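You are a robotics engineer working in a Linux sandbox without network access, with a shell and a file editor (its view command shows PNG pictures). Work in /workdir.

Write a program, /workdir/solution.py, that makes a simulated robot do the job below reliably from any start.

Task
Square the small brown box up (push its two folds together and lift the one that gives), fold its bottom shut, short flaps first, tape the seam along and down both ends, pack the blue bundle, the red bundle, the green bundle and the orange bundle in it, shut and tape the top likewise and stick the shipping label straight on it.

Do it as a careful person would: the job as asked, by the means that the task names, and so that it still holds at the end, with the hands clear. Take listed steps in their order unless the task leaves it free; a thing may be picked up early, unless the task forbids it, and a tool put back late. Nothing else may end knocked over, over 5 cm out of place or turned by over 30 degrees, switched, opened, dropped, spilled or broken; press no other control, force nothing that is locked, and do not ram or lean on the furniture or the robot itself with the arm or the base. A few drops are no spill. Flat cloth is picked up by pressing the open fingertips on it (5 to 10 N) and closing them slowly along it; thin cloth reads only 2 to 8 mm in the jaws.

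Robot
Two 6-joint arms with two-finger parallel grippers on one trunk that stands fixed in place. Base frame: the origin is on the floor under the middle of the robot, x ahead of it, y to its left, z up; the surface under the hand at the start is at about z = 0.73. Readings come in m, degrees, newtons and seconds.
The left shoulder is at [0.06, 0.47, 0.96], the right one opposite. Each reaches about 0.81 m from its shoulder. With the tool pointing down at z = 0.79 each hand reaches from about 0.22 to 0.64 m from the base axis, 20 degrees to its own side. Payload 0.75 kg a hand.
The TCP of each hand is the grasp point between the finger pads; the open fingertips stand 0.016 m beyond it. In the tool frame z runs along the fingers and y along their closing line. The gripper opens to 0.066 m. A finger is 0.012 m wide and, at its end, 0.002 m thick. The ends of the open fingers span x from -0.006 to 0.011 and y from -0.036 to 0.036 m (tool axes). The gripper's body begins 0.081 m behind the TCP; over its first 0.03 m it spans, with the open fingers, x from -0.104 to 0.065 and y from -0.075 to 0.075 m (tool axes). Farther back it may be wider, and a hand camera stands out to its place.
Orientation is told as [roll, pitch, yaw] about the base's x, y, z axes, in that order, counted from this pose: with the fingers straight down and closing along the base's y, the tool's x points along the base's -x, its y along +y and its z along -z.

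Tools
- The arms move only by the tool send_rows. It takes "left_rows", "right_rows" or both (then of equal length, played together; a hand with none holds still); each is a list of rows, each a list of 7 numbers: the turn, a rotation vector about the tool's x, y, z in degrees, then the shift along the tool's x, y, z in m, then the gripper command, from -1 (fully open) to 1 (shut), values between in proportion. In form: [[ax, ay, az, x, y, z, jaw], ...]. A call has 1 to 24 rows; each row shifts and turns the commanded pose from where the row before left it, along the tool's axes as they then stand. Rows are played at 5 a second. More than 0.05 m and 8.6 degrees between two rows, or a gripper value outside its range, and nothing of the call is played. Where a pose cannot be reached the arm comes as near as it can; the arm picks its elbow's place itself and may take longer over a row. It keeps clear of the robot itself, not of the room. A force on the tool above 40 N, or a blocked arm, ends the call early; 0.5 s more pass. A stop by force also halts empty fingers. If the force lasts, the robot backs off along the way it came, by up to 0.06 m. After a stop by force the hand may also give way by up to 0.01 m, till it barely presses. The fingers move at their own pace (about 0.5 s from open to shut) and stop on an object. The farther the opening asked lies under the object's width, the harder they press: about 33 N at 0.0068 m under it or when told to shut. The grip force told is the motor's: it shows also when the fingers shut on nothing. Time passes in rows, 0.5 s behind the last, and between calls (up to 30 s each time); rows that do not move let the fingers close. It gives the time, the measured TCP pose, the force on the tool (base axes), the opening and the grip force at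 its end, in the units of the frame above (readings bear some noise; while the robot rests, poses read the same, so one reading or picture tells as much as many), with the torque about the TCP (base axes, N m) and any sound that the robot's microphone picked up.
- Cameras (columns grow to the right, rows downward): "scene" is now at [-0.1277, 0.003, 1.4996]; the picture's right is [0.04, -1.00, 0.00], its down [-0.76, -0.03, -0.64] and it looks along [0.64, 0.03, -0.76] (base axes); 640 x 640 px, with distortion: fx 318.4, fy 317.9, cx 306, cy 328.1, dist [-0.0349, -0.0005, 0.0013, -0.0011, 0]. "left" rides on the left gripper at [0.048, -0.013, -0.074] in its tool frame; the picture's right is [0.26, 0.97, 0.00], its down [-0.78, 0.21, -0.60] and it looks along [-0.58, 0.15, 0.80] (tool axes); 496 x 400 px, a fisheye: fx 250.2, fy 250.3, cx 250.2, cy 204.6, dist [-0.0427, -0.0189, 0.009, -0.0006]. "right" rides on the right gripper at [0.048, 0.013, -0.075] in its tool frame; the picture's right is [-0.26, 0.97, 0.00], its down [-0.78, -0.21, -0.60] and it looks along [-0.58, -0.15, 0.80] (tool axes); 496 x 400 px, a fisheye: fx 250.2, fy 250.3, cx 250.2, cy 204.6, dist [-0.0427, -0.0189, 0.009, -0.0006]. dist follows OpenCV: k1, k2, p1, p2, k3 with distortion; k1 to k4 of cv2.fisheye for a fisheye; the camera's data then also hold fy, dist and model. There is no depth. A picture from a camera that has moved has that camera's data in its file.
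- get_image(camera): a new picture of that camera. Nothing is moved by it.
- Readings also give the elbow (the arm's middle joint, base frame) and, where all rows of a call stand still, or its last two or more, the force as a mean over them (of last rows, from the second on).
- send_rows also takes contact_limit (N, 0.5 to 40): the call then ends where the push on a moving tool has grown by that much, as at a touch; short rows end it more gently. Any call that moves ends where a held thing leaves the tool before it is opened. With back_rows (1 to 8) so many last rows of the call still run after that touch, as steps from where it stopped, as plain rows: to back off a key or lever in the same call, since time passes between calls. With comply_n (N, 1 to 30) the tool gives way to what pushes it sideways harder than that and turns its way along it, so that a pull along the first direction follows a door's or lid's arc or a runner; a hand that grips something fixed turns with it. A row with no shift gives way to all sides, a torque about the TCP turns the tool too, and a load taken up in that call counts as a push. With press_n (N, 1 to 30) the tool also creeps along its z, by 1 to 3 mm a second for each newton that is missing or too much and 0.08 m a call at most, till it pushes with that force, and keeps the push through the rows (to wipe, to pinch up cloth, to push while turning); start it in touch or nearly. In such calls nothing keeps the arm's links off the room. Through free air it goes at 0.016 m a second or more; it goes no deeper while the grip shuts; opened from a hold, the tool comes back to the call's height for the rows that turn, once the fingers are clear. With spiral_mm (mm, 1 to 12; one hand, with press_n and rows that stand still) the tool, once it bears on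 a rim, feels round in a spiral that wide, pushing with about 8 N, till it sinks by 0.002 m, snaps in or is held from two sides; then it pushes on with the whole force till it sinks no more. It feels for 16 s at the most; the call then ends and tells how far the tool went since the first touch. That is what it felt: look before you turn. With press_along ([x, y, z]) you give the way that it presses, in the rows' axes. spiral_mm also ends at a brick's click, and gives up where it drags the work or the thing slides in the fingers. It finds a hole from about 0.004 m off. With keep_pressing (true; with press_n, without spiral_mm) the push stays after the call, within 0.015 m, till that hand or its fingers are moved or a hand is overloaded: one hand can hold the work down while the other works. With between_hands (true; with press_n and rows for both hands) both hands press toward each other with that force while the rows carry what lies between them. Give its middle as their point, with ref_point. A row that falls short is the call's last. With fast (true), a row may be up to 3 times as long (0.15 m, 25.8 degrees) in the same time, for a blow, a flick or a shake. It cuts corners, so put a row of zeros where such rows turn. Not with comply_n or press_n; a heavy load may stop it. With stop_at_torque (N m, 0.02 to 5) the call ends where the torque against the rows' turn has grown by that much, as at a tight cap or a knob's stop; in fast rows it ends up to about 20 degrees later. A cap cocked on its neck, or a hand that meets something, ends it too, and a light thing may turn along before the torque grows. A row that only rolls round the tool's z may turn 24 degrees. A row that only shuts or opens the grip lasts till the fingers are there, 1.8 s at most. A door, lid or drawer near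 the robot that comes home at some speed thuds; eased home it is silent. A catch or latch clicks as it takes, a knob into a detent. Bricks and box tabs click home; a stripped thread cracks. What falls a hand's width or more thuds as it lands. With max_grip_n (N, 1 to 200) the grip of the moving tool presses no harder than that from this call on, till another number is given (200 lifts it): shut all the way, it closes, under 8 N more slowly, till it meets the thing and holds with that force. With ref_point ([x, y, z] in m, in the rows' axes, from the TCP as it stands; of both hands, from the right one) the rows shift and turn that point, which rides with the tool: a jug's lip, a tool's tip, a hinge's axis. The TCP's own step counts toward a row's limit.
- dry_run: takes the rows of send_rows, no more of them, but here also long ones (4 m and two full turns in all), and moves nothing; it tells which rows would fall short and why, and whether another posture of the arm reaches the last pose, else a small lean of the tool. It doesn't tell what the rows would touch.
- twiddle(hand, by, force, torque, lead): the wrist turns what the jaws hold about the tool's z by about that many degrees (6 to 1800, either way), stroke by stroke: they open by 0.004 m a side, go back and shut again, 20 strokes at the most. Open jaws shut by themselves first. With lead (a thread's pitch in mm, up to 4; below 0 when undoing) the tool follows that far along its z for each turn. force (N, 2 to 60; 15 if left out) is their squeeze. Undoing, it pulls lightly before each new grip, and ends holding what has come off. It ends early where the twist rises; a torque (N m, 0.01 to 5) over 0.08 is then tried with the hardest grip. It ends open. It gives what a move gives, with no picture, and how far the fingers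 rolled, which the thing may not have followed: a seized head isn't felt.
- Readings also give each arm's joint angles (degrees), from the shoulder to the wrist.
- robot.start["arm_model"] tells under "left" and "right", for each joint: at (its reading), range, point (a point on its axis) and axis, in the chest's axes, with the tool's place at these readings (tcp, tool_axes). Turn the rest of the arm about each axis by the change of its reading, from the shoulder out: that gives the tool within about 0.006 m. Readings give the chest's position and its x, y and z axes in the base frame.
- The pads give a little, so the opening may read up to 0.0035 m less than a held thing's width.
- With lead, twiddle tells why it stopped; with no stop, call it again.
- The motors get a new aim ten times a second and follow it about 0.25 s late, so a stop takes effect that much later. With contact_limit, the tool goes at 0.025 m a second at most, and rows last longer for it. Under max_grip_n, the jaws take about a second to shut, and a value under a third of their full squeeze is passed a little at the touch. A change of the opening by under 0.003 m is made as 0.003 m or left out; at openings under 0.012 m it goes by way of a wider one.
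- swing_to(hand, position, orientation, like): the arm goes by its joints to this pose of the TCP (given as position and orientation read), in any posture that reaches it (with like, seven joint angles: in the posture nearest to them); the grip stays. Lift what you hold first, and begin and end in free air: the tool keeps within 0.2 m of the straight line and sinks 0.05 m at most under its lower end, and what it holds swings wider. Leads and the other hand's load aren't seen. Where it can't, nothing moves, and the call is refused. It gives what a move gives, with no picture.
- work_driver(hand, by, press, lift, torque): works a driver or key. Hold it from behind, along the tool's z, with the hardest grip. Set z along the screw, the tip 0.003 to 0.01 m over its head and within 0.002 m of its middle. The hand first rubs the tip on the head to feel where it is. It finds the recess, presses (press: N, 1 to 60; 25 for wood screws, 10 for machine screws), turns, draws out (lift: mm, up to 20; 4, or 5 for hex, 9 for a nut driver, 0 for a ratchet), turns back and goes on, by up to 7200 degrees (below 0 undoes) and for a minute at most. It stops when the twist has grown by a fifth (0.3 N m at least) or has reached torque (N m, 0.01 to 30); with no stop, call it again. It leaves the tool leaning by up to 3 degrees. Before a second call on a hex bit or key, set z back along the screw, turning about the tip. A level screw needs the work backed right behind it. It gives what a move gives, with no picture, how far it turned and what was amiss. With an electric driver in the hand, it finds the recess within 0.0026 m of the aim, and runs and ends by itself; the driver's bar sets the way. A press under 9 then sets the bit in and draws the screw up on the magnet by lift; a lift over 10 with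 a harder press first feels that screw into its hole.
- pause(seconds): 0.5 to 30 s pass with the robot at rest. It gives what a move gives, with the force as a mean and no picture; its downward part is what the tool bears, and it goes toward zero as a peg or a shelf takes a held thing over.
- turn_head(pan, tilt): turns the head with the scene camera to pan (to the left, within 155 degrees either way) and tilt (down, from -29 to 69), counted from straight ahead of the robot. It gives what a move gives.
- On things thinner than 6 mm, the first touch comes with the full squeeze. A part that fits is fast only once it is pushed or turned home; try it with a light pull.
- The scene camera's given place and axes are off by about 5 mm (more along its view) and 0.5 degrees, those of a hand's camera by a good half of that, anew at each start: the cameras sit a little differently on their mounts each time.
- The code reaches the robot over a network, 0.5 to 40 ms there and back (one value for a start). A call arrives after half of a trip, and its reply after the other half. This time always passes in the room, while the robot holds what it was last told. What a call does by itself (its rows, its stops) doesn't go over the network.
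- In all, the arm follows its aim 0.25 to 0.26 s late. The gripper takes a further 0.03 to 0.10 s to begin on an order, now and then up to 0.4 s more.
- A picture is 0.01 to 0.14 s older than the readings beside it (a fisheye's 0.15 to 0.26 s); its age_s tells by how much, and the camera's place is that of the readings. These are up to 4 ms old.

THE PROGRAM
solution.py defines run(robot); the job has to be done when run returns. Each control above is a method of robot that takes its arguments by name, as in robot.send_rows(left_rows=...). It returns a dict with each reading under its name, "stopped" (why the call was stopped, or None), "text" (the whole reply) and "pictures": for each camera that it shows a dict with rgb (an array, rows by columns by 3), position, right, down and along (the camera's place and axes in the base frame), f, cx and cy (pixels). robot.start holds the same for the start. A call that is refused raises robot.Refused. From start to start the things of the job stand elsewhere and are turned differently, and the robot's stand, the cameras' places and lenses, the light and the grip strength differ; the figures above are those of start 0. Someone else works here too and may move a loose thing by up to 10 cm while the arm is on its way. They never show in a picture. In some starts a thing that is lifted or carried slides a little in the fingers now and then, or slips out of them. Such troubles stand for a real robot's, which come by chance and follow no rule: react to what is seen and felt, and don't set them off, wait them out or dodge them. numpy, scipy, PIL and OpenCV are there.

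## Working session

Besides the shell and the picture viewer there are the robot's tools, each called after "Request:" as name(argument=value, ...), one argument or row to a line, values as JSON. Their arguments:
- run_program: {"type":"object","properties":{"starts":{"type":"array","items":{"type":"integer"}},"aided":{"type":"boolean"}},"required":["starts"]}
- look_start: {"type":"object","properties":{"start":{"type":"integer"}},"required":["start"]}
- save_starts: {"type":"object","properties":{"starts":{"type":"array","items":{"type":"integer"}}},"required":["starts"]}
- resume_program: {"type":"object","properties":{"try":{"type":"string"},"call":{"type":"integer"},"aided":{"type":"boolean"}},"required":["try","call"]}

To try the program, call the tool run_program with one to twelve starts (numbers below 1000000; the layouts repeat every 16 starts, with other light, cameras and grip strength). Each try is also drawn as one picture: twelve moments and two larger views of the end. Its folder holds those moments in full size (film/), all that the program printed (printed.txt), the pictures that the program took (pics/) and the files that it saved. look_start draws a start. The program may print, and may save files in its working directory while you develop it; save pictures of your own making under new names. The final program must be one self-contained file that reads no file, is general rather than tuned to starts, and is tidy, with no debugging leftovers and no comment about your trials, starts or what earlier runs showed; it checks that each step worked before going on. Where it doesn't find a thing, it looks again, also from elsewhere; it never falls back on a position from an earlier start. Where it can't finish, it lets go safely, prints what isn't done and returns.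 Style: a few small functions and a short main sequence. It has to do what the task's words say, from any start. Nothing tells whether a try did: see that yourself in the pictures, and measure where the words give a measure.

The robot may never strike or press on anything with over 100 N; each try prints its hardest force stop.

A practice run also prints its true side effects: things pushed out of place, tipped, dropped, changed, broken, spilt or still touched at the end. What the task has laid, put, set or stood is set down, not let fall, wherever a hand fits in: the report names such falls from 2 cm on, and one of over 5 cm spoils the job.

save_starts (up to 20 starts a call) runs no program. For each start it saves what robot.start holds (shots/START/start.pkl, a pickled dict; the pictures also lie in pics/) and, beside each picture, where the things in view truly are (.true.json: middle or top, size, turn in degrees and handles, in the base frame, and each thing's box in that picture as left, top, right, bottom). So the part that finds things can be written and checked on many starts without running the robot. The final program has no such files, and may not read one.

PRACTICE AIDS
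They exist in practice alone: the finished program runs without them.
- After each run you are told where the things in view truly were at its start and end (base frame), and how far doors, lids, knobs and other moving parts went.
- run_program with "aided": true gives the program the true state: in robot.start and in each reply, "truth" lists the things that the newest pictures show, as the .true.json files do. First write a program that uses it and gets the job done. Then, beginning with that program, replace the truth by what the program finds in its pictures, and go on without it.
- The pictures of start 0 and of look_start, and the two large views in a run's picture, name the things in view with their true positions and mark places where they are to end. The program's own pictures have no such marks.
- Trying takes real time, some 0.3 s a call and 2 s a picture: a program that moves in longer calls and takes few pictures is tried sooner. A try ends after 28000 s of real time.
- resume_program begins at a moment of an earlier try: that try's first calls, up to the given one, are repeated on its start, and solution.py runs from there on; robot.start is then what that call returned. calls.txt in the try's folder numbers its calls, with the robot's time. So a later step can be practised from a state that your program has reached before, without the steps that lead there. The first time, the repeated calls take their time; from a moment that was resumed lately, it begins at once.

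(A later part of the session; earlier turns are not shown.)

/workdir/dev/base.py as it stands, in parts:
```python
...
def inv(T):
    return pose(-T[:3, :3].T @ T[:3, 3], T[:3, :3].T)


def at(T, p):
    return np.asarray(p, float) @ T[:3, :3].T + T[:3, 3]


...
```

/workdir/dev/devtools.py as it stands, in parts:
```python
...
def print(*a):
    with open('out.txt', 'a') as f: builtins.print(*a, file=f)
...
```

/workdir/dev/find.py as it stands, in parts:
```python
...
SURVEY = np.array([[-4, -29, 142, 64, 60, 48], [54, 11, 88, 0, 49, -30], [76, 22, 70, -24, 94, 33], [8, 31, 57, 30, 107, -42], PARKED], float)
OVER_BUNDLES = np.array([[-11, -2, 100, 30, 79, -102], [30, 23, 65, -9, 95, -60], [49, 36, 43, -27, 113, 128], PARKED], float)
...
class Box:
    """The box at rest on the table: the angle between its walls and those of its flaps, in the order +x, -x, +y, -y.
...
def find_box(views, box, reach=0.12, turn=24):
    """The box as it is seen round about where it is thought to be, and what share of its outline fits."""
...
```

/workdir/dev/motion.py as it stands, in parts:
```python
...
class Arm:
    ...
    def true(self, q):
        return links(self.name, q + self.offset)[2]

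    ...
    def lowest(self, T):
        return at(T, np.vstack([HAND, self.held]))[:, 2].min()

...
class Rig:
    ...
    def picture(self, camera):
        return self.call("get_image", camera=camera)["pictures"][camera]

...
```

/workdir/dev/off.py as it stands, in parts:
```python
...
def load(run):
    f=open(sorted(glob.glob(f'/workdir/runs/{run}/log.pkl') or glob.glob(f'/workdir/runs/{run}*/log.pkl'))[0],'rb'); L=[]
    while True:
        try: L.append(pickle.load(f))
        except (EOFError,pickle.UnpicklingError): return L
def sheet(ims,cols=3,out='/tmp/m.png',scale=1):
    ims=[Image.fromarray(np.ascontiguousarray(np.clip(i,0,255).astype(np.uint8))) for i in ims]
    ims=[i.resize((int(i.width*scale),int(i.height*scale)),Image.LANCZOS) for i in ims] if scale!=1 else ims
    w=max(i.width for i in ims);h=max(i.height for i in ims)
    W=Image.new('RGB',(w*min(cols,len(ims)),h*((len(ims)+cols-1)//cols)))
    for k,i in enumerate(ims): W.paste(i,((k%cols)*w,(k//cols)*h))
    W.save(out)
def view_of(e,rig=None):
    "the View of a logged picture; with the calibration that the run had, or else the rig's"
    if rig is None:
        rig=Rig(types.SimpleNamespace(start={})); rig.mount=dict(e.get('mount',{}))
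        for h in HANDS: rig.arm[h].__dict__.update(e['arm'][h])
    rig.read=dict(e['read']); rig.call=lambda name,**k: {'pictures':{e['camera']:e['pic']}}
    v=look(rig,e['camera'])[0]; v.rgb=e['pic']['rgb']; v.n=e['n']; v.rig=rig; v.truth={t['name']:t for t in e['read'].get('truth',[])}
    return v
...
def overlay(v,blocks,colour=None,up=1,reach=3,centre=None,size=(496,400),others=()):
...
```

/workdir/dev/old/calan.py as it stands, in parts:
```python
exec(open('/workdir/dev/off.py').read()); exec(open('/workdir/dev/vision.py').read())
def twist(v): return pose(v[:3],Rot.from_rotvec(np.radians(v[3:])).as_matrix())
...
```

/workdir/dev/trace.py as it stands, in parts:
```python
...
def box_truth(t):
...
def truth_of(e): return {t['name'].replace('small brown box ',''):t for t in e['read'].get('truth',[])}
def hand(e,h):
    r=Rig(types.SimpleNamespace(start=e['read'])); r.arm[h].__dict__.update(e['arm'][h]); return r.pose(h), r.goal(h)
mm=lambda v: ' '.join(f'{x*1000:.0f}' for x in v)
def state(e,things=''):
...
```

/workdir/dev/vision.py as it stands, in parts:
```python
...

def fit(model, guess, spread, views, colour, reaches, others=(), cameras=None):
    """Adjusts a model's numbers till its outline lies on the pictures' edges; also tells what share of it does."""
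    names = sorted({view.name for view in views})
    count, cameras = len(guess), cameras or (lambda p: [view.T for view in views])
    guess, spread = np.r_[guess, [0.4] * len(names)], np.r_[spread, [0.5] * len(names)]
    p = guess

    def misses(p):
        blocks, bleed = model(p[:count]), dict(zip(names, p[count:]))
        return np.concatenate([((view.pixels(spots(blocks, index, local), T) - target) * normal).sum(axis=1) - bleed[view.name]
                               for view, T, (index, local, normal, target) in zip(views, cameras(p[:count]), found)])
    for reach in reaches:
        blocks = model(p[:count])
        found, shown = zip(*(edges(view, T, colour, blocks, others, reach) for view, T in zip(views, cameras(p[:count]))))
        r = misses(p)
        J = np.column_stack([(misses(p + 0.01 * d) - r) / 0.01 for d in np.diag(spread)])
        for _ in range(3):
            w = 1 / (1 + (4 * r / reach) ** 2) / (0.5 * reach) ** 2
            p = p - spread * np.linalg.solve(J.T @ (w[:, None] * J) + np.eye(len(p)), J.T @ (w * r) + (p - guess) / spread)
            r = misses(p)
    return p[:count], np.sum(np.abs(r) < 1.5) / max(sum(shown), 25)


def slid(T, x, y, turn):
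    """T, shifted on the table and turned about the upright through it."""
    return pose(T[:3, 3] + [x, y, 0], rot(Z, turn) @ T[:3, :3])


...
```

```bash
cd /workdir; for s in 15 0 11 5; do echo == $s; cut -c1-170 runs/074_start$s/out.txt; done
```

```text
== 15
   bundles 59 {'blue': 0.045, 'red': 0.153, 'green': 0.067, 'orange': 0.31}
   locate 81 [(np.float64(1.0), 2, [0, 0, 0, 0])]
   locate 102 [(np.float64(1.0), 2, [0, 0, 0, 0])]
   locate 145 [(np.float64(0.5), 2, [0, 0, 0, 0]), (np.float64(0.9), 92, [0, 0, -2, 0])]
   locate 187 [(np.float64(0.49), 90, [1, 3, -3, 0]), (np.float64(0.93), 89, [0, -1, 0, 0]), (np.float64(0.63), 93, [-3, 0, -2, 3])]
   locate 223 [(np.float64(0.82), 91, [0, -1, 0, 0]), (np.float64(0.86), 91, [45, 46, 0, 0]), (np.float64(0.83), 91, [92, 92, 0, 0])]
Trouble in shut_bottom: a short flap has sprung back 223
   locate 229 [(np.float64(0.87), 91, [45, 46, 0, 0])]
   locate 264 [(np.float64(0.87), 87, [45, 45, 1, 0]), (np.float64(0.87), 87, [45, 45, 1, 0]), (np.float64(0.83), 87, [92, 92, 0, 0])]
Trouble in shut_bottom: a short flap has sprung back 264
   locate 270 [(np.float64(0.85), 87, [45, 45, 1, -1])]
   locate 306 [(np.float64(0.85), 87, [45, 45, 1, -1]), (np.float64(0.85), 87, [45, 45, 1, -1]), (np.float64(0.84), 87, [92, 92, 0, 0])]
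Trouble in shut_bottom: a short flap has sprung back 306
   locate 312 [(np.float64(0.85), 87, [45, 45, 1, -1])]
   locate 348 [(np.float64(0.86), 87, [45, 46, 1, -1]), (np.float64(0.86), 87, [45, 46, 1, -1]), (np.float64(0.84), 87, [92, 92, 0, 0])]
Trouble in shut_bottom: a short flap has sprung back 348
Not done: fold its bottom shut; tape its bottom; lay it down; stand it on its bottom; pack the blue bundle; pack the red bundle; pack the green bundle; pack the orange bu
== 0
   bundles 59 {'blue': 0.103, 'red': 0.186, 'green': 0.233, 'orange': 0.119}
   locate 122 [(np.float64(0.95), 2, [0, 0, 0, 0])]
   locate 164 [(np.float64(1.0), 2, [0, 0, 0, 0])]
   locate 207 [(np.float64(0.18), 2, [0, 0, 0, 0]), (np.float64(0.82), 92, [1, 0, -3, 0])]
   locate 249 [(np.float64(0.5), 91, [5, 4, -4, -1]), (np.float64(0.93), 88, [1, -1, 0, -1]), (np.float64(0.48), 94, [3, -2, -3, 0])]
   locate 284 [(np.float64(0.78), 91, [1, -3, 0, -1]), (np.float64(0.78), 91, [45, 47, 0, 0]), (np.float64(0.75), 91, [92, 92, 0, 0])]
Trouble in shut_bottom: a short flap has sprung back 284
   locate 290 [(np.float64(0.78), 91, [1, -5, 1, -1])]
   locate 327 [(np.float64(0.76), 88, [1, -6, 1, -1]), (np.float64(0.75), 88, [45, 46, 1, -1]), (np.float64(0.73), 88, [92, 92, 1, 0])]
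Trouble in shut_bottom: a short flap has sprung back 327
   locate 333 [(np.float64(0.76), 88, [1, -6, 1, -1])]
   locate 370 [(np.float64(0.74), 87, [1, -6, 1, -1]), (np.float64(0.75), 87, [45, 46, 0, -1]), (np.float64(0.72), 87, [92, 92, 0, 0])]
Trouble in shut_bottom: a short flap has sprung back 370
   locate 376 [(np.float64(0.75), 87, [45, 46, 0, -1])]
   locate 413 [(np.float64(0.83), 87, [45, 45, 0, -1]), (np.float64(0.82), 87, [45, 44, 0, -1]), (np.float64(0.79), 87, [92, 92, 0, 0])]
Trouble in shut_bottom: a short flap has sprung back 413
Not done: fold its bottom shut; tape its bottom; lay it down; stand it on its bottom; pack the blue bundle; pack the red bundle; pack the green bundle; pack the orange bu
== 11
   bundles 59 {'blue': 0.062, 'red': 0.238, 'green': 0.225, 'orange': 0.351}
   locate 105 [(np.float64(1.0), 2, [0, 0, 0, 0])]
   locate 171 [(np.float64(1.0), 2, [0, 0, 0, 0])]
   locate 250 [(np.float64(1.0), 2, [0, 0, 0, 0])]
   locate 314 [(np.float64(0.99), 2, [0, 0, 0, 0])]
   locate 357 [(np.float64(0.35), 2, [0, 0, 0, 0]), (np.float64(0.83), 92, [0, 0, -5, 0])]
   locate 399 [(np.float64(0.49), 92, [2, 3, -5, 0]), (np.float64(0.94), 89, [-1, -3, -1, -2]), (np.float64(0.46), 91, [3, -1, -5, -2])]
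   locate 435 [(np.float64(0.82), 88, [-1, -3, 0, -2]), (np.float64(0.92), 88, [45, 45, 1, -2]), (np.float64(0.91), 87, [92, 92, 0, -1])]
Trouble in shut_bottom: a short flap has sprung back 435
   locate 441 [(np.float64(0.91), 88, [45, 45, 1, -2])]
   locate 476 [(np.float64(0.92), 88, [45, 45, 1, -2]), (np.float64(0.91), 88, [45, 45, 1, -2]), (np.float64(0.91), 88, [92, 92, 0, -1])]
Trouble in shut_bottom: a short flap has sprung back 476
   locate 482 [(np.float64(0.92), 88, [45, 45, 1, -2])]
   locate 517 [(np.float64(0.91), 88, [45, 45, 1, -2]), (np.float64(0.9), 88, [45, 45, 1, -2]), (np.float64(0.91), 87, [92, 92, 0, -1])]
   locate 550 [(np.float64(0.54), 87, [92, 92, 1, -2]), (np.float64(0.91), 88, [90, 90, 54, 53])]
gun 569 [-7.8  6.  -1.7  0.3 -3.1] 0.56
gun 586 [-7.8  3.8 -2.  -1.5 -1.1] 0.53
   SOUND 614 tape_seam/roll/move heard: snap
   laid [True, True, True, True] ripripsnap
gun 622 [-3.7  4.7 -3.4  0.4 -1.9] 0.49
   locate 639 [(np.float64(0.77), 88, [90, 90, 54, 54]), (np.float64(0.9), 88, [90, 90, 90, 90])]
   locate 665 [(np.float64(0.33), 91, [90, 90, 86, 90]), (np.float64(0.89), 88, [90, 90, 90, 90]), (np.float64(0.89), 88, [90, 90, 90, 90])]
   locate 701 [(np.float64(0.77), 89, [90, 90, 90, 90]), (np.float64(0.82), 93, [0, 0, -2, 0])]
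   locate 745 [(np.float64(0.82), 91, [6, -7, -3, 0]), (np.float64(0.93), 92, [0, -1, -2, -1]), (np.float64(0.93), 92, [0, -1, -2, -1])]
   in hand blue [ 4.7 -4.  -2.2 -1.7  2.1] 0.98
   locate 783 [(np.float64(0.93), 92, [0, -1, -2, -1])]
   in hand red [ 3.  -3.6 -3.  -1.7  0.8] 0.96
   locate 823 [(np.float64(0.93), 92, [0, -2, -2, -1])]
   in hand green [11.8 -7.7 -3.3 -2.   0.5] 0.96
Trouble in pack: the bundle does not go in 851
   locate 868 [(np.float64(0.93), 92, [1, -2, -2, -1])]
   in hand green [ 5.6 -5.2 -5.1 -1.9  1. ] 0.94
Trouble in pack: the bundle does not go in 897
   locate 914 [(np.float64(0.93), 92, [1, -2, -2, -1])]
   in hand green [ 5.4 -6.9 -3.  -2.1  0.4] 0.94
Trouble in pack: the bundle does not go in 942
   locate 959 [(np.float64(0.94), 92, [1, -2, -2, -1])]
   in hand green [ 6.5 -6.2 -3.5 -1.9  0.7] 0.94
Trouble in pack: the bundle does not go in 986
Not done: pack the green bundle; pack the orange bundle; turn it for the tape; fold its top shut; tape its top; stick the label on
== 5
   bundles 59 {'blue': 0.097, 'red': 0.218, 'green': 0.105, 'orange': 0.28}
   locate 121 [(np.float64(0.98), 2, [0, 0, 0, 0])]
   locate 142 [(np.float64(1.0), 2, [0, 0, 0, 0])]
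   locate 183 [(np.float64(0.28), 2, [0, 0, 0, 0]), (np.float64(0.8), 92, [0, 0, -4, 0])]
   locate 224 [(np.float64(0.44), 90, [2, 3, -4, 0]), (np.float64(0.94), 87, [2, -2, -1, 0]), (np.float64(0.51), 94, [2, -3, -4, -4])]
   locate 261 [(np.float64(0.79), 87, [2, -1, -2, -2]), (np.float64(0.88), 87, [45, 44, -2, -1]), (np.float64(0.84), 87, [92, 92, -2, -1])]
Trouble in shut_bottom: a short flap has sprung back 261
   locate 267 [(np.float64(0.88), 87, [45, 44, -2, -1])]
   locate 304 [(np.float64(0.9), 87, [45, 44, -1, -2]), (np.float64(0.89), 87, [45, 44, -1, -2]), (np.float64(0.85), 87, [92, 92, -2, -1])]
Trouble in shut_bottom: a short flap has sprung back 304
   locate 310 [(np.float64(0.89), 87, [45, 44, -1, -2])]
   locate 347 [(np.float64(0.91), 87, [45, 45, -2, -2]), (np.float64(0.91), 87, [45, 45, -2, -2]), (np.float64(0.9), 87, [92, 92, -2, -1])]
Trouble in shut_bottom: a short flap has sprung back 347
   locate 353 [(np.float64(0.9), 87, [45, 45, -2, -2])]
   locate 390 [(np.float64(0.9), 87, [45, 46, -2, -2]), (np.float64(0.9), 87, [45, 46, -2, -2]), (np.float64(0.91), 87, [92, 92, -2, -1])]
   locate 423 [(np.float64(0.56), 87, [92, 92, -2, -2]), (np.float64(0.97), 88, [90, 90, 53, 55])]
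gun 442 [-6.5  1.1 -0.9 -0.6 -1.2] 0.73
   REFUSED 446 swing_to it found no way there; nothing moved
gun 460 [-4.1  1.8 -2.5  1.  -1.8] 0.62
   SOUND 485 tape_seam/roll/move heard: snap
   laid [True, True, True, True] ripripsnap
gun 496 [-3.6  4.  -2.4 -3.4 -1.6] 0.52
   locate 513 [(np.float64(0.8), 88, [90, 90, 54, 55]), (np.float64(0.95), 88, [90, 90, 90, 87])]
   locate 540 [(np.float64(0.37), 82, [90, 90, 90, 85]), (np.float64(0.87), 89, [90, 90, 90, 87]), (np.float64(0.88), 89, [90, 90, 90, 87])]
   locate 576 [(np.float64(0.64), 88, [90, 90, 90, 87]), (np.float64(0.81), 92, [0, 0, -2, 0])]
   locate 620 [(np.float64(0.75), 90, [-2, 1, -2, 0]), (np.float64(0.92), 92, [0, 0, -2, 0]), (np.float64(0.92), 92, [0, 0, -2, 0])]
   in hand blue [ 3.7 -0.3 -2.2 -1.7  1.9] 1.0
   locate 662 [(np.float64(0.92), 92, [0, 0, -2, 0])]
   in hand red [-2.4  0.  -1.9 -1.8  1.6] 1.0
   locate 704 [(np.float64(0.92), 92, [0, 0, -2, -1])]
   in hand green [ 0.9 -3.2 -2.9 -1.9  1.7] 0.98
Trouble in pack: the bundle does not go in 734
   locate 751 [(np.float64(0.93), 92, [2, 0, -2, -1])]
   STOP 762 pack/move/_played stopped in row 2 (left hand): the held thing left the tool; the commanded pose i
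Trouble in pack: stopped in row 2 (left hand): the held thing left the tool; the commanded pose is now the measured one 762
   locate 771 [(np.float64(0.92), 92, [2, 0, -2, -1])]
   STOP 786 pack/reach_for_box/enter stopped in row 1 (left hand): the held thing left the tool; the commanded pose i
Trouble in pack: stopped in row 1 (left hand): the held thing left the tool; the commanded pose is now the measured one 786
   locate 795 [(np.float64(0.91), 92, [2, 0, -2, -1])]
   in hand green [ 2.7 -2.2 -2.5 -2.1  1. ] 0.92
Trouble in pack: the bundle does not go in 823
Not done: pack the green bundle; pack the orange bundle; turn it for the tape; fold its top shut; tape its top; stick the label on
```

```bash
cd /workdir; f() { sed 's/box\[[^L]*L/L/; s/ bl\[[^ ]* [^ ]* [^ ]*//; s/ re\[[^ ]* [^ ]* [^ ]*//;s/ or\[[^ ]* [^ ]* [^ ]*//' | cut -c1-150; }; python3 dev/trace.py 074_start11 838 856 -t boF -d 3 | f;  python3 dev/trace.py 074_start5 722 795 -t boF -d 3 | f; python3 dev/trace.py 071_start10 608 620 -t boF -d 3 | f
```

```text
== 074_start11 999 calls 1183.6 s
838 pack/reach_for_box/enter L[-3 -2 -6]F[  8 -14   1]o36 gr[344 47 996]y128
839 pack/reach_for_box/settle L[2 2 -1]F[ 3 -5 -4]o36 gr[349 51 1000]y129
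840 pack/reach_for_box/settle L[1 0 1]F[ 3 -2 -6]o36 gr[349 49 1002]y128t1
841 pack/reach_for_box/settle L[-0 0 4]F[-2  2 -8]o36 gr[348 49 1005]y128t1
846 pack/_played L[2 2 -0]F[-8 11 -8]o36 gr[354 40 997]y128t4
847 pack/_played L[3 1 1]F[  6 -10  -2]o36 gr[355 39 938]y128t3
848 pack/_played L[-0 0 0]F[-5 11 -6]o36 gr[355 38 932]y178t4
849 pack/_played L[0 0 2]F[1 0 0]o36 gr[355 38 899]y178t3
850 pack/_played L[1 -1 1]F[ 2 -1  0]o36 gr[358 90 810]y178t11
851 pack/_played L[2 -8 23]F[ 1 -4 21]o36 gr[360 82 808]y177t10
854 let_go/put_back/enter L[-1 4 -2]F[ 1  0 -1]o36 gr[502 416 804]y86t4
855 let_go/put_back L[-1 4 -3]F[ 2 -2 -1]o36 gr[503 416 803]y85t4
856 let_go/put_back/settle L[-1 -1 -3]F[ 1  0 -6]o36 gr[503 410 803]y85t4
== 074_start5 836 calls 1010.7 s
722 pack/reach_for_box/settle L[-0 2 3]F[-1  0 -6]o36 gr[363 39 1004]y-54
723 pack/reach_for_box/settle L[1 1 3]F[-5  9 -8]o36 gr[365 39 1004]y-54t1
724 pack/reach_for_box/settle L[1 -1 -4]F[-2  4 -3]o36 gr[364 36 997]y-54
729 pack/_played L[3 -1 -3]F[-6 11 -8]o36 gr[364 34 995]y-53t3
730 pack/_played L[2 -1 -4]F[ 8 -9 -2]o36 gr[363 34 934]y-53t4
731 pack/_played L[0 -1 -4]F[-4 10 -6]o36 gr[363 33 929]y-4t3
732 pack/_played L[1 -2 -4]F[ 0 -1 -1]o36 gr[364 31 894]y-3t4
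733 pack/_played L[-1 -1 -4]F[ 1 -1  0]o36 gr[365 85 806]y-3t11
734 pack/_played L[1 -9 21]F[ 0 -6 24]o36 gr[368 75 807]y-4t10
737 let_go/put_back/enter L[0 5 -6]F[ 1 -1  0]o36 gr[536 304 799]y78t3
738 let_go/put_back L[0 5 -7]F[ 1  0 -1]o36 gr[536 304 798]y78t3
739 let_go/put_back/settle L[-3 -0 -5]F[-4  2 -6]o36 gr[533 299 800]y78t2
740 let_go/put_back/settle L[1 -2 3]F[ 0  0 -8]o36 gr[537 296 808]y77t4
741 let_go/put_back/settle L[2 -1 3]F[-2  1 -5]o36 gr[539 297 809]y78t4
742 let_go/put_back L[1 -0 8]F[ 1 -2  7]o36 gr[537 298 781]y77t3
743 let_go/put_back/release L[2 0 7]F[-1  1  3]o50 gr[540 297 780]y77
744 let_go/put_back/release L[2 0 7]F[-1  0  2]o50 gr[540 297 780]y77
745 let_go/put_back/release L[-0 -0 3]F[ 0  1 -4]o50 gr[540 297 780]y77
752 pack/take_bundle/grip L[0 -0 0]F[ 0 -1  0]o60 gr[540 297 780]y77
753 pack/take_bundle/grip L[0 -0 0]F[0 1 0]o60 gr[540 297 780]y77
755 pack/take_bundle/enter L[0 -1 2]F[2 0 2]o60 gr[540 297 780]y77
759 pack/take_bundle L[-1 -1 1]F[2 0 2]o60 gr[540 297 780]y77
760 pack/take_bundle/grip L[-0 -1 1]F[ 3 -2  4]o37 gr[535 298 781]y77t4
761 pack/take_bundle/grip L[-0 -1 1]F[ 4 -2  5]o37 gr[535 298 781]y77t4
762 pack/_played L[0 0 0]F[2 0 1]o0 gr[531 300 780]y77
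763 let_go/release/grip L[0 0 -0]F[2 0 0]o14 gr[531 300 780]y77
764 let_go/release/grip L[0 0 -0]F[1 0 0]o14 gr[531 300 780]y77
765 let_go/release L[-2 1 -2]F[ 1  0 -4]o14 gr[531 300 780]y77
772 pack/take_bundle/grip L[-1 -0 1]F[-2  0 -3]o60 gr[531 300 780]y77
773 pack/take_bundle/grip L[-1 -0 1]F[-3  0 -2]o60 gr[531 300 780]y77
775 pack/take_bundle/enter L[-1 -1 1]F[1 0 2]o60 gr[531 300 780]y77
779 pack/take_bundle/settle L[-2 -1 -2]F[-6  2  0]o60 gr[531 300 780]y77
780 pack/take_bundle/settle L[2 2 -1]F[-2  1 -1]o60 gr[531 300 780]y77
781 pack/take_bundle/settle L[1 3 -0]F[ 3 -2 -3]o60 gr[531 300 780]y77
782 pack/take_bundle L[1 0 3]F[2 0 3]o60 gr[531 300 780]y77
783 pack/take_bundle/grip L[0 1 2]F[ 1 -1  5]o36 gr[533 300 780]y77
784 pack/take_bundle/grip L[0 1 2]F[ 0 -1  5]o36 gr[533 300 780]y77
785 pack/_played L[2 0 6]F[ 0  0 -4]o37 gr[533 298 780]y77
787 let_go/release/grip L[0 -0 -1]F[ 3 -1  0]o14 gr[533 298 780]y77
788 let_go/release/grip L[0 -0 -1]F[ 3 -1  0]o14 gr[533 298 780]y77
789 let_go/release L[-1 0 -2]F[ 1  0 -4]o14 gr[533 298 780]y77
== 071_start10 818 calls 943.9 s
612 pack/_played L[1 0 1]F[ 5 -6 -2]o37 gr[361 43 937]y131t1
613 pack/_played L[1 1 2]F[-5 11 -6]o37 gr[361 44 933]y-180t1
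614 pack/_played L[1 -0 3]F[ 1 -1  0]o37 gr[361 42 899]y-179
615 pack/_played L[1 -2 3]F[ 1 -1 -1]o37 gr[361 93 812]y-179t14
616 pack/_played L[1 -1 5]F[ 0 -1  2]o37 gr[361 94 791]y-179t14
617 pack/release/grip L[0 0 4]F[-1  3  2]o50 gr[361 98 790]y-179t10
618 pack/release/grip L[0 0 4]F[0 3 2]o50 gr[361 98 790]y-179t10
619 pack/release L[1 1 -0]F[ 1  0 -3]o50 gr[361 107 787]y-179
620 pack/rise L[-0 -1 1]F[ 1  0 -3]o50 gr[361 107 787]y-179
```

```bash
cd /workdir; cat > dev/slides.py <<'E'
# slides.py RUN : the held thing's true centre in the hand's frame, per carry
__name__='x'
exec(open('/workdir/dev/trace.py').read().split("if __name__")[0])
for d in sorted(glob.glob(f'/workdir/runs/{sys.argv[1]}')):
    L=load(d.split('/')[-1]); print('==',d.split('/')[-1])
    for h,key in (('left','bundle'),('right','gun')):
        cur=[]
        for e in L+[None]:
            held=e is not None and e['arm'][h]['jaw']==1 and e['read'][h+'_opening']>.012 and 'truth' in e['read']
            if held:
                P=hand(e,h)[0]; ts=[t for t in e['read']['truth'] if key in t['name']]
                if not ts: continue
                t=min(ts,key=lambda t:np.linalg.norm(t['centre']-P[:3,3])); r=at(inv(P),t['centre'])*1000
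                if np.linalg.norm(r)<150: cur.append((e['n'],t['name'][:3],r,t['centre'][2]))
            elif cur:
                R=np.array([c[2] for c in cur]); last=R[0]; s=''
                for c in cur:
                    if np.linalg.norm((c[2]-last)[[0,2]])>(4 if key=='bundle' else 8): s+=f" {c[0]}:{np.round(c[2]).astype(int)}@{c[3]}"; last=c[2]
                print(h[0],cur[0][1],cur[0][0],cur[-1][0],np.round(R[0]).astype(int),s,'| LOST' if e is not None and e['arm'][h]['jaw']==1 else ''); cur=[]
E
python3 dev/slides.py '07[14]*' | cut -c1-220
```

```text
== 071_start10
l blu 70 76 [21 -6 47]  
l red 93 97 [18  5 49]  
l blu 515 534 [25 -5 45]  
l red 556 575 [22 -5 45]  560:[18  4 45]@1.013 
l gre 599 616 [23 -5 48]  603:[17  4 49]@1.006 
l ora 640 641 [23  9 49]  
l ora 672 690 [22 10 50]  674:[23  6 56]@0.795 687:[18 10 55]@0.929 
r red 310 371 [ 45 -15  30]  317:[ 41 -14  37]@0.842 356:[ 41 -16  45]@0.973 | LOST
== 071_start11
l gre 69 75 [18  3 46]  
l red 90 96 [18  4 46]  
l red 131 135 [14  3 47]  
l gre 151 157 [21  4 48]  
l red 193 199 [14  4 47]  
l gre 216 222 [24  4 46]  
l red 277 280 [14  4 48]  
l gre 297 303 [27  3 47]  
l red 341 345 [12  4 49]  
l gre 362 368 [26  3 46]  
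== 071_start15
l red 72 78 [18  7 47]  
== 071_start3
l red 72 75 [16  0 47]  
l gre 92 98 [23  0 48]  
l blu 112 115 [20 -1 46]  114:[ 7  0 59]@0.78 
== 074_start0
l red 71 77 [14 -2 49]  
l blu 93 97 [21  7 46]  
l ora 110 114 [ 7  1 50]  
l red 150 155 [13 -2 49]  
== 074_start11
l gre 71 77 [20  2 47]  
l red 91 97 [20  4 47]  
l red 134 140 [21  4 50]  
l gre 156 162 [23  4 47]  
l red 216 219 [19  4 48]  
l gre 235 241 [27  2 45]  
l red 277 283 [17  4 48]  
l gre 299 305 [27  3 45]  
l blu 755 772 [21  3 46]  759:[26  0 42]@1.014 
l red 793 812 [19  4 47]  797:[25  0 43]@1.013 
l gre 833 859 [28  3 44]  837:[34 -1 39]@1.015 853:[33 -2 43]@1.015 
l gre 880 905 [22  4 46]  884:[27  1 42]@1.014 901:[26 -1 46]@0.802 
l gre 924 950 [22  3 45]  928:[27  0 41]@1.015 945:[26 -2 44]@0.805 
l gre 968 994 [22  4 46]  972:[29  0 41]@1.014 989:[26 -2 45]@0.803 
r red 564 631 [ 39 -20  34]  
== 074_start15
l red 68 73 [22  8 47]  
== 074_start5
l red 71 75 [20 -3 48]  
l blu 91 94 [15  2 48]  
l gre 107 113 [17 -2 47]  
l blu 632 651 [24 -3 46]  
l red 674 693 [18 -4 48]  
l gre 716 742 [21 -2 45]  736:[20 -4 49]@1.006 
l gre 760 761 [20 -5 46]  | LOST
l gre 783 785 [20 -3 48]  785:[30 -1 81]@0.78 | LOST
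l gre 807 831 [23 -3 46]  
r red 437 505 [ 38 -17  31]  479:[ 37 -18  40]@1.072 
```

```bash
cd /workdir; cat > /tmp/c2.py <<'E'
exec(open('/workdir/dev/off.py').read())
for _p in ['s1','s2']: exec(open(f'/workdir/dev/{_p}.py').read())
for name,S in (('survey',SURVEY),('over',OVER_BUNDLES)):
  for q in S:
    a=Arm('left'); T=a.true(q); print(name,q,np.round(T[:3,3],2),np.round(T[:3,2],2),round(a.lowest(T),3))
L={e['n']:e for e in load('074_start11')}
ims=[]
for n in (435,701,745,357):
    v=view_of(L[n]); 
    seen=pickle.loads(L[n+1]['seen']); b=seen['box']; b=Box(b['T'],b['opening'],b['upper'],b['lower'])
    ims.append(overlay(v,b.blocks,'card',up=2.2,centre=b.T[:3,3]))
sheet(ims,4,scale=.95)
E
python3 /tmp/c2.py
```

```text
survey [ -4. -29. 142.  64.  60.  48.] [0.32 0.33 1.03] [ 0.37 -0.75 -0.54] 0.987
survey [ 54.  11.  88.   0.  49. -30.] [0.36 0.05 1.03] [ 0.31 -0.43 -0.85] 0.998
survey [ 76.  22.  70. -24.  94.  33.] [0.25 0.06 1.02] [ 0.37  0.2  -0.91] 0.993
survey [  8.  31.  57.  30. 107. -42.] [0.5  0.31 1.03] [-0.33 -0.44 -0.84] 0.995
survey [  0. -11. 104.   0.  87.   0.] [0.36 0.47 1.05] [ 0.  0. -1.] 1.033
over [ -11.   -2.  100.   30.   79. -102.] [0.43 0.44 1.05] [ 0.16 -0.47 -0.87] 1.023
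over [ 30.  23.  65.  -9.  95. -60.] [0.48 0.27 1.03] [ 0.03  0.16 -0.99] 1.007
over [ 49.  36.  43. -27. 113. 128.] [0.43 0.17 1.05] [ 0.17  0.45 -0.88] 1.025
over [  0. -11. 104.   0.  87.   0.] [0.36 0.47 1.05] [ 0.  0. -1.] 1.033
```

View /tmp/m.png

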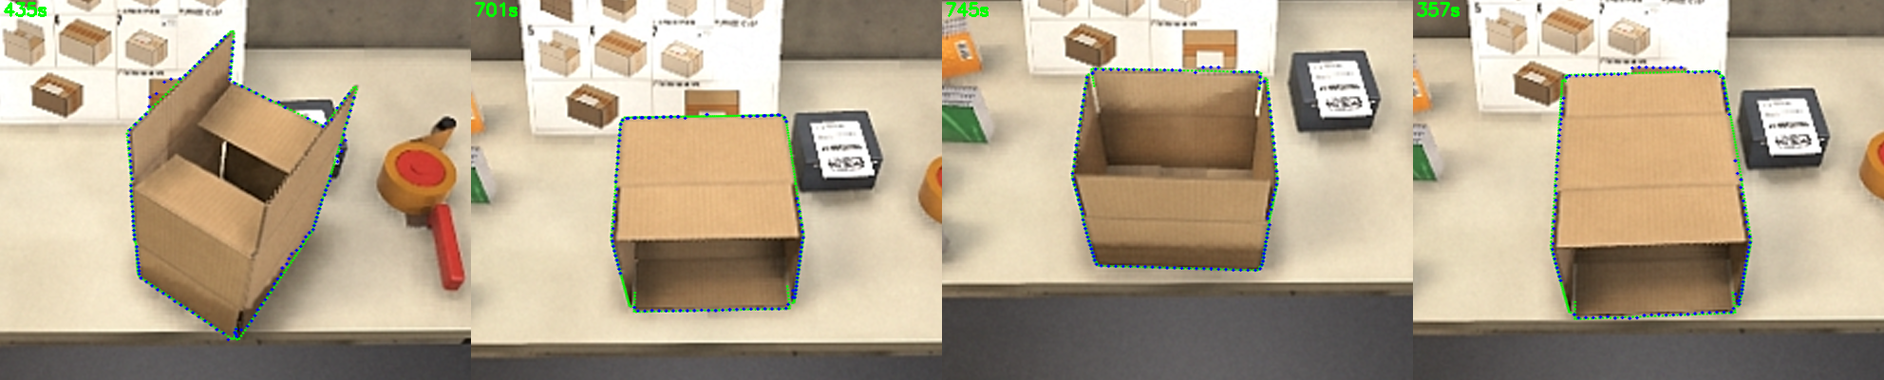

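```bash
cd /workdir; cat > /tmp/c3.py <<'E'
exec(open('/workdir/dev/off.py').read())
src=open('/workdir/dev/vision.py').read()
a=src.index('def fit('); b=src.index('def slid(')
exec(src[a:b].replace("return p[:count], np.sum(np.abs(r) < 1.5) / max(sum(shown), 25)","LAST.append([np.sum(np.abs(r)<k)/max(sum(shown),25) for k in (1.5,1,.6)]+[np.sum(np.exp(-(r/.8)**2))/max(sum(shown),25)]); return p[:count], LAST[-1][3]"))
B=lambda b: Box(b['T'],b['opening'],b['upper'],b['lower'])
for run in ('074_start11','074_start5'):
  for e in load(run):
    if e['name']=='get_image' and 'locate' in e['stack']:
        seen=pickle.loads(e['seen'])
        if not seen['likely'] or 'shut_bottom' in e['stack'] and len(seen['likely'])>1: continue
        v=view_of(e); out=[]; t=time.time()
        for b in [seen['box']]+seen['likely']:
            LAST=[]; find_box([v],B(b)); out.append(max(LAST,key=lambda l:l[3]))
        print(e['n'],e['stack'][0],' | '.join(' '.join(f'{x:.2f}' for x in o) for o in out),round(time.time()-t,1))
E
python3 /tmp/c3.py
```

```text
357 square_up 0.35 0.34 0.31 0.28 | 0.82 0.81 0.78 0.73 0.3
399 stand_for_tape 0.49 0.38 0.25 0.27 | 0.94 0.89 0.80 0.78 | 0.44 0.40 0.34 0.33 0.5
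550 shut_bottom 0.52 0.49 0.43 0.42 | 0.91 0.87 0.77 0.76 0.3
639 tape_seam 0.77 0.69 0.61 0.60 | 0.89 0.78 0.73 0.70 0.3
665 lay_down 0.33 0.26 0.25 0.23 | 0.89 0.88 0.85 0.82 | 0.89 0.88 0.85 0.82 0.5
701 lay_down 0.77 0.70 0.57 0.59 | 0.82 0.80 0.76 0.75 0.3
745 stand_up 0.82 0.77 0.65 0.66 | 0.93 0.93 0.90 0.87 | 0.93 0.93 0.89 0.86 0.5
183 square_up 0.28 0.28 0.23 0.22 | 0.80 0.78 0.78 0.74 0.3
224 stand_for_tape 0.44 0.34 0.28 0.28 | 0.94 0.89 0.82 0.80 | 0.51 0.42 0.37 0.35 0.5
423 shut_bottom 0.56 0.52 0.43 0.42 | 0.97 0.96 0.85 0.82 0.3
513 tape_seam 0.80 0.78 0.73 0.71 | 0.95 0.93 0.80 0.79 0.3
540 lay_down 0.37 0.33 0.30 0.28 | 0.87 0.86 0.74 0.75 | 0.88 0.87 0.75 0.75 0.5
576 lay_down 0.64 0.60 0.56 0.53 | 0.81 0.81 0.80 0.75 0.3
620 stand_up 0.75 0.72 0.70 0.67 | 0.92 0.92 0.91 0.88 | 0.92 0.92 0.91 0.88 0.5
```

```bash
cd /workdir; python3 dev/trace.py 074_start11 59 316 -t b -s -d 4 | grep -v take_bundle | cut -c1-200 | grep -E "release|drag/rise|locate|drag/carry|drag/move" | head -30; python3 - <<'E'
exec(open('/workdir/dev/off.py').read())
L={e['n']:e for e in load('074_start11')}
ims=[overlay(view_of(L[n]),[],up=1.5,centre=(.42,.15,.75)) for n in (105,171,250,314)]
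sheet(ims,4,scale=.95)
print(pickle.loads(L[106]['seen'])['table'])
E
```

```text
80 square_up/make_room/move_aside/release box[449 69 737] az89 th2  L[-2 -0 1] bl[311 423 780]y71 re[414 355 780]y-113 gr[507 410 780]y-96 or[643 450 780]y106
100 square_up/make_room/move_aside/release box[449 69 734] az89 roll2 th2  L[-0 0 -0] bl[311 423 780]y71 re[416 460 780]y-113 gr[507 410 780]y-96 or[643 450 780]y106
143 square_up/make_room/move_aside/release box[404 63 737] az89 th2  L[0 1 -0] bl[311 423 780]y71 re[417 462 780]y-112 gr[507 410 780]y-96 or[643 450 780]y106
165 square_up/make_room/move_aside/release box[404 63 737] az89 th2  L[0 1 1] bl[311 423 780]y71 re[417 462 780]y-112 gr[504 405 780]y-97 or[643 450 780]y106
222 square_up/make_room/move_aside/release box[401 122 737] az81 th2  L[-1 -0 0] bl[311 423 780]y71 re[416 463 780]y-112 gr[510 404 780]y-94 or[643 450 780]y106
244 square_up/make_room/move_aside/release box[401 122 737] az81 th2  L[-1 0 0] bl[311 423 780]y71 re[416 463 780]y-112 gr[507 404 780]y-93 or[643 450 780]y106
286 square_up/make_room/move_aside/release box[400 62 737] az91 th2  L[-1 1 -0] bl[311 423 780]y71 re[417 466 780]y-112 gr[507 404 780]y-93 or[643 450 780]y106
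308 square_up/make_room/move_aside/release box[400 62 737] az91 th2  L[-0 -1 1] bl[311 423 780]y71 re[417 466 780]y-112 gr[505 402 780]y-94 or[643 450 780]y106
(np.float64(0.2500000000000001), np.float64(0.5960000000000006))
```

View /tmp/m.png

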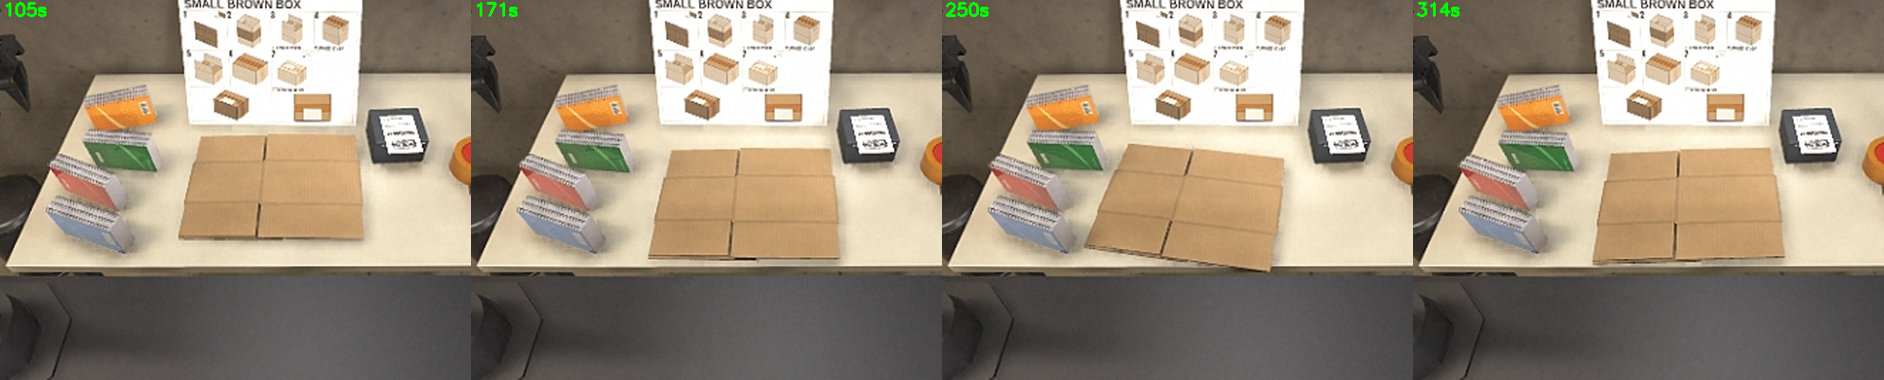

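```bash
cd /workdir; python3 dev/trace.py 074_start11 172 208 -t F -d 3 | cut -c1-170; python3 dev/trace.py 071_start11 172 270 -t F -d 3 -f lift_fold,hook_folds | cut -c1-170 | head -24
```

```text
== 074_start11 999 calls 1183.6 s
175 square_up/hook_folds/reach_for_box box[404 63 737] az89 th2  L[0 0 3]F[2 0 2]
177 square_up/hook_folds/reach_for_box box[404 63 737] az89 th2  R[-2 1 2]F[0 0 3]
178 square_up/hook_folds/reach_for_box box[404 63 737] az89 th2  R[-2 1 -2]F[-2  0  3]
179 square_up/hook_folds/reach_for_box box[404 63 737] az89 th2  R[3 -3 -2]F[ 1  2 -2]
180 square_up/hook_folds/reach_for_box box[404 63 737] az89 th2  R[2 -1 1]F[ 4  4 -4]
183 square_up/hook_folds box[404 63 737] az89 th2  L[11 -3 13]F[-9  4 22] R[1 -1 5]F[-4 -5 10]
184 square_up/hook_folds box[404 63 737] az89 th2  L[7 -0 4]F[ 1  1 -1] R[1 1 1]F[ 0  0 -4]
185 square_up/hook_folds/settle box[404 63 737] az89 th2  R[2 2 3]F[ 6  5 -4]
186 square_up/hook_folds/settle box[404 63 737] az89 th2  R[-1 -0 1]F[2 2 0]
187 square_up/hook_folds/settle box[404 63 737] az89 th2  R[-3 -2 -4]F[-4 -4  2]
188 square_up/hook_folds box[404 64 737] az89 th2  L[3 -0 4]F[-3  2  2] R[1 -1 -2]F[-6 -6  3]
189 square_up/lift_fold box[402 80 737] az85 th2  L[-5 -17 6]F[-1  2  1] R[-14 18 -1]F[ 2  3 -2]
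190 square_up/lift_fold box[401 99 737] az82 th2  L[-17 -37 7]F[-2  1 -4] R[-33 43 4]F[ 0  2 -3]
191 square_up/lift_fold box[401 99 737] az82 th2  L[-16 -38 7]F[-2  2 -3] R[-32 45 11]F[ 0 -1 -4]
192 square_up/lift_fold box[401 99 737] az82 th2  L[-14 -39 9]F[ 1  0 -4] R[-32 45 9]F[ 1  0 -5]
193 square_up/lift_fold box[401 99 737] az82 th2  L[-12 -39 10]F[-2  1 -4] R[-30 46 11]F[ 2  3 -3]
194 square_up/lift_fold box[401 99 737] az82 th2  L[-10 -35 10]F[-1  1 -3] R[-28 41 8]F[ 0  0 -5]
195 square_up/lift_fold box[401 99 737] az82 th2  L[-7 -30 10]F[ 0  0 -4] R[-25 35 5]F[ 0  0 -4]
196 square_up/lift_fold box[401 99 737] az82 th2  L[-6 -24 9]F[-3  3  1] R[-20 27 2]F[-1  1 -5]
197 square_up/lift_fold box[401 99 737] az82 th2  L[-5 -18 7]F[-5  2  3] R[-15 19 -0]F[ 0  0 -4]
198 square_up/lift_fold box[401 99 737] az82 th2  L[-4 -17 6]F[-2  2  2] R[-11 15 -0]F[ 0  2 -4]
199 square_up/lift_fold box[401 99 737] az82 th2  L[-4 -14 5]F[ 6 -2 -5] R[-11 14 -0]F[0 1 3]
200 square_up/lift_fold box[401 99 737] az82 th2  L[-4 -14 5]F[ 5 -2 -3] R[-11 15 2]F[0 2 2]
201 square_up/lift_fold box[401 99 737] az82 th2  L[-3 -14 7]F[ 2 -1  1] R[-10 14 2]F[ 0 -1  2]
202 square_up/lift_fold box[401 99 737] az82 th2  L[-3 -14 7]F[ 1 -1  2] R[-10 14 2]F[-1  0  2]
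203 square_up/_played box[401 99 737] az82 th2  L[2 -4 4]F[ 3 -2  1] R[1 -1 0]F[ 5  6 -5]
208 square_up/make_room/move_aside box[401 122 737] az81 th2  L[2 2 2]F[0 0 2]
== 071_start11 457 calls 496.1 s
235 square_up/hook_folds/reach_for_box box[400 62 737] az89 th2  L[-1 -0 2]F[2 0 3]
237 square_up/hook_folds/reach_for_box box[400 62 737] az89 th2  R[-2 2 1]F[1 1 3]
238 square_up/hook_folds/reach_for_box box[400 62 737] az89 th2  L[-3 -1 -1]F[-6  2  3] R[-1 -1 -2]F[-3 -2  2]
239 square_up/hook_folds/reach_for_box box[400 62 737] az89 th2  L[5 0 2]F[-6  1  2] R[1 -3 -3]F[ 3  3 -1]
240 square_up/hook_folds/reach_for_box box[400 62 737] az89 th2  L[5 1 1]F[1 1 2] R[3 -1 4]F[ 5  5 -3]
243 square_up/hook_folds box[400 62 737] az89 th2  L[13 -1 12]F[-9  4 21] R[1 -1 5]F[-6 -7 10]
244 square_up/hook_folds box[400 62 737] az89 th2  L[9 1 4]F[ 4  0 -2] R[2 2 5]F[ 0  1 -4]
245 square_up/hook_folds/settle box[400 62 737] az89 th2  R[2 3 6]F[0 0 1]
246 square_up/hook_folds/settle box[400 62 737] az89 th2  R[-2 -2 -4]F[0 0 2]
247 square_up/hook_folds/settle box[400 62 737] az89 th2  R[-3 -2 -5]F[ 0 -1 -1]
248 square_up/hook_folds box[400 63 737] az89 th2  L[3 -1 3]F[-3  3  3] R[1 -2 -1]F[-4 -5  2]
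249 square_up/lift_fold box[398 79 737] az85 th2  L[-4 -15 5]F[-2  2  1] R[-15 18 -0]F[ 3  3 -3]
250 square_up/lift_fold box[398 95 737] az81 th2  L[-14 -38 7]F[ 0  0 -1] R[-34 41 5]F[ 0  0 -4]
251 square_up/lift_fold box[398 95 737] az81 th2  L[-15 -38 7]F[-2  0 -3] R[-30 43 12]F[ 0  1 -3]
252 square_up/lift_fold box[398 95 737] az81 th2  L[-14 -38 8]F[-2  2 -3] R[-31 44 11]F[ 0  0 -5]
253 square_up/lift_fold box[398 95 737] az81 th2  L[-11 -37 10]F[ 0  2 -5] R[-31 44 11]F[ 0  0 -5]
254 square_up/lift_fold box[398 95 737] az81 th2  L[-10 -34 10]F[-2  2 -4] R[-28 41 10]F[ 0  0 -5]
255 square_up/lift_fold box[398 95 737] az81 th2  L[-8 -30 10]F[-3  2 -2] R[-25 35 7]F[ 1  2 -4]
256 square_up/lift_fold box[398 95 737] az81 th2  L[-4 -24 10]F[-5  4  2] R[-19 28 4]F[ 2  2 -3]
257 square_up/lift_fold box[398 95 737] az81 th2  L[-3 -17 7]F[-5  3  2] R[-15 19 1]F[ 0  0 -4]
258 square_up/lift_fold box[398 95 737] az81 th2  L[-3 -17 6]F[-3  1  4] R[-11 16 1]F[ 1  1 -4]
259 square_up/lift_fold box[398 95 737] az81 th2  L[-3 -14 4]F[ 4 -3 -5] R[-10 15 1]F[0 0 3]
260 square_up/lift_fold box[398 95 737] az81 th2  L[-4 -14 4]F[ 4 -3 -3] R[-10 16 3]F[1 1 2]
```

```bash
cd /workdir; cat > /tmp/h1.py <<'E'
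__name__='x'
exec(open('/workdir/dev/trace.py').read().split("if __name__")[0])
for d in sorted(glob.glob(f'/workdir/runs/{sys.argv[1]}')):
    L=load(d.split('/')[-1])
    for i,e in enumerate(L):
        if e['name']=='send_rows' and e['stack'][1:3]==['hook_folds','move'] and L[i-1]['name']=='get_image':
            j=next(k for k in range(i,len(L)) if 'lift_fold' in L[k]['stack'])
            B=box_truth(truth_of(e))[0]; b=pickle.loads(e['seen'])['box']['T']
            P=hand(e,'left')[0]; tipz=lambda e,h,y: (at(hand(e,h)[0],[.003,y,.016])[2]-.73)*1000
            print(d.split('/')[-1],e['n'],'boxerr',mm((b[:3,3]-B[:3,3])),'| probe',state(e,'F').split('th2')[1],'| tipz L',[round(tipz(L[k],'left',-.002)) for k in (i,i+1,j-1,j,j+1)],'R',[round(tipz(L[k],'right',-.033)) for k in (i,j-1,j,j+1)],'th',[round(box_truth(truth_of(L[k]))[1]) for k in (j+2,j+4,j+8)])
E
python3 /tmp/h1.py '0[67][9124]*' | cut -c1-200
```

```text
Traceback (most recent call last):
  File "/tmp/h1.py", line 6, in <module>
    if e['name']=='send_rows' and e['stack'][1:3]==['hook_folds','move'] and L[i-1]['name']=='get_image':
                                  ~^^^^^^^^^
KeyError: 'stack'
```

```bash
cd /workdir; for r in '069*' '07[124]*'; do python3 /tmp/h1.py "$r" | cut -c1-200; done
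```

```text
071_start10 138 boxerr -4 2 -0 | probe   L[2 -1 6]F[-9  8 16] R[-1 -2 5]F[-7 -5 17] | tipz L [1, 2, 1, 1, 1] R [0, 10, 10, 10] th [3, 12, 45]
071_start11 243 boxerr 4 -1 -0 | probe   L[13 -1 12]F[-9  4 21] R[1 -1 5]F[-6 -7 10] | tipz L [7, 10, 9, 11, 13] R [0, 10, 10, 14] th [2, 2, 2]
071_start11 389 boxerr 4 -1 -0 | probe   L[1 -0 7]F[-10  10  19] R[1 -2 5]F[-6 -8 15] | tipz L [2, 3, 3, 4, 4] R [0, 10, 10, 10] th [3, 12, 45]
071_start15 119 boxerr -7 -1 -0 | probe   L[0 -1 6]F[-11  12  16] R[-0 -1 5]F[-4 -4 16] | tipz L [1, 4, 2, 2, 6] R [0, 11, 12, 14] th [2, 2, 2]
071_start15 178 boxerr -7 -1 -0 | probe   L[4 1 6]F[-10   9  17] R[0 -1 5]F[-6 -4 15] | tipz L [1, 3, 3, 4, 4] R [0, 10, 10, 11] th [3, 14, 46]
071_start3 156 boxerr -0 0 -0 | probe   L[4 0 6]F[-8  5 15] R[1 -2 7]F[-7 -9 13] | tipz L [1, 1, 3, 4, 4] R [2, 9, 9, 9] th [3, 12, 45]
072_start0 161 boxerr -8 1 -0 | probe   L[3 -2 7]F[-9 11 20] R[-1 -1 6]F[-8 -5 18] | tipz L [2, 2, 2, 3, 3] R [1, 10, 10, 10] th [2, 13, 46]
072_start11 245 boxerr 4 -1 -0 | probe   L[2 -4 7]F[-7  5 20] R[0 -2 5]F[-7 -7 17] | tipz L [2, 2, 4, 4, 4] R [0, 9, 9, 9] th [2, 12, 46]
072_start15 116 boxerr -7 -1 -0 | probe   L[0 -1 6]F[-10  12  19] R[1 0 5]F[-4 -1 12] | tipz L [1, 3, 1, 2, 2] R [0, 10, 10, 10] th [4, 13, 46]
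072_start3 162 boxerr -0 -0 -0 | probe   L[4 -1 6]F[-8  4 14] R[-0 -2 6]F[ -8 -10  18] | tipz L [1, 2, 3, 4, 4] R [1, 11, 10, 10] th [3, 13, 45]
074_start0 176 boxerr -7 0 -0 | probe   L[-1 -1 7]F[-10  10  17] R[0 -3 6]F[-7 -5 19] | tipz L [3, 5, 5, 6, 6] R [1, 12, 12, 12] th [3, 13, 46]
074_start11 183 boxerr 3 -2 -0 | probe   L[11 -3 13]F[-9  4 22] R[1 -1 5]F[-4 -5 10] | tipz L [8, 11, 11, 12, 14] R [0, 9, 9, 14] th [2, 2, 2]
074_start11 326 boxerr 3 -1 -0 | probe   L[3 -0 7]F[-11   9  22] R[3 2 5]F[-6 -8 10] | tipz L [2, 2, 3, 4, 3] R [0, 11, 10, 10] th [2, 13, 46]
074_start15 114 boxerr -8 -1 -0 | probe   L[-0 -2 6]F[-9  9 16] R[-2 -4 5]F[-9 -5 17] | tipz L [1, 3, 1, 1, 1] R [0, 10, 10, 10] th [3, 12, 45]
074_start5 154 boxerr -0 2 -0 | probe   L[2 1 7]F[-11   9  21] R[-0 -4 5]F[-9 -8 16] | tipz L [2, 3, 3, 3, 3] R [0, 12, 12, 12] th [4, 13, 45]
```

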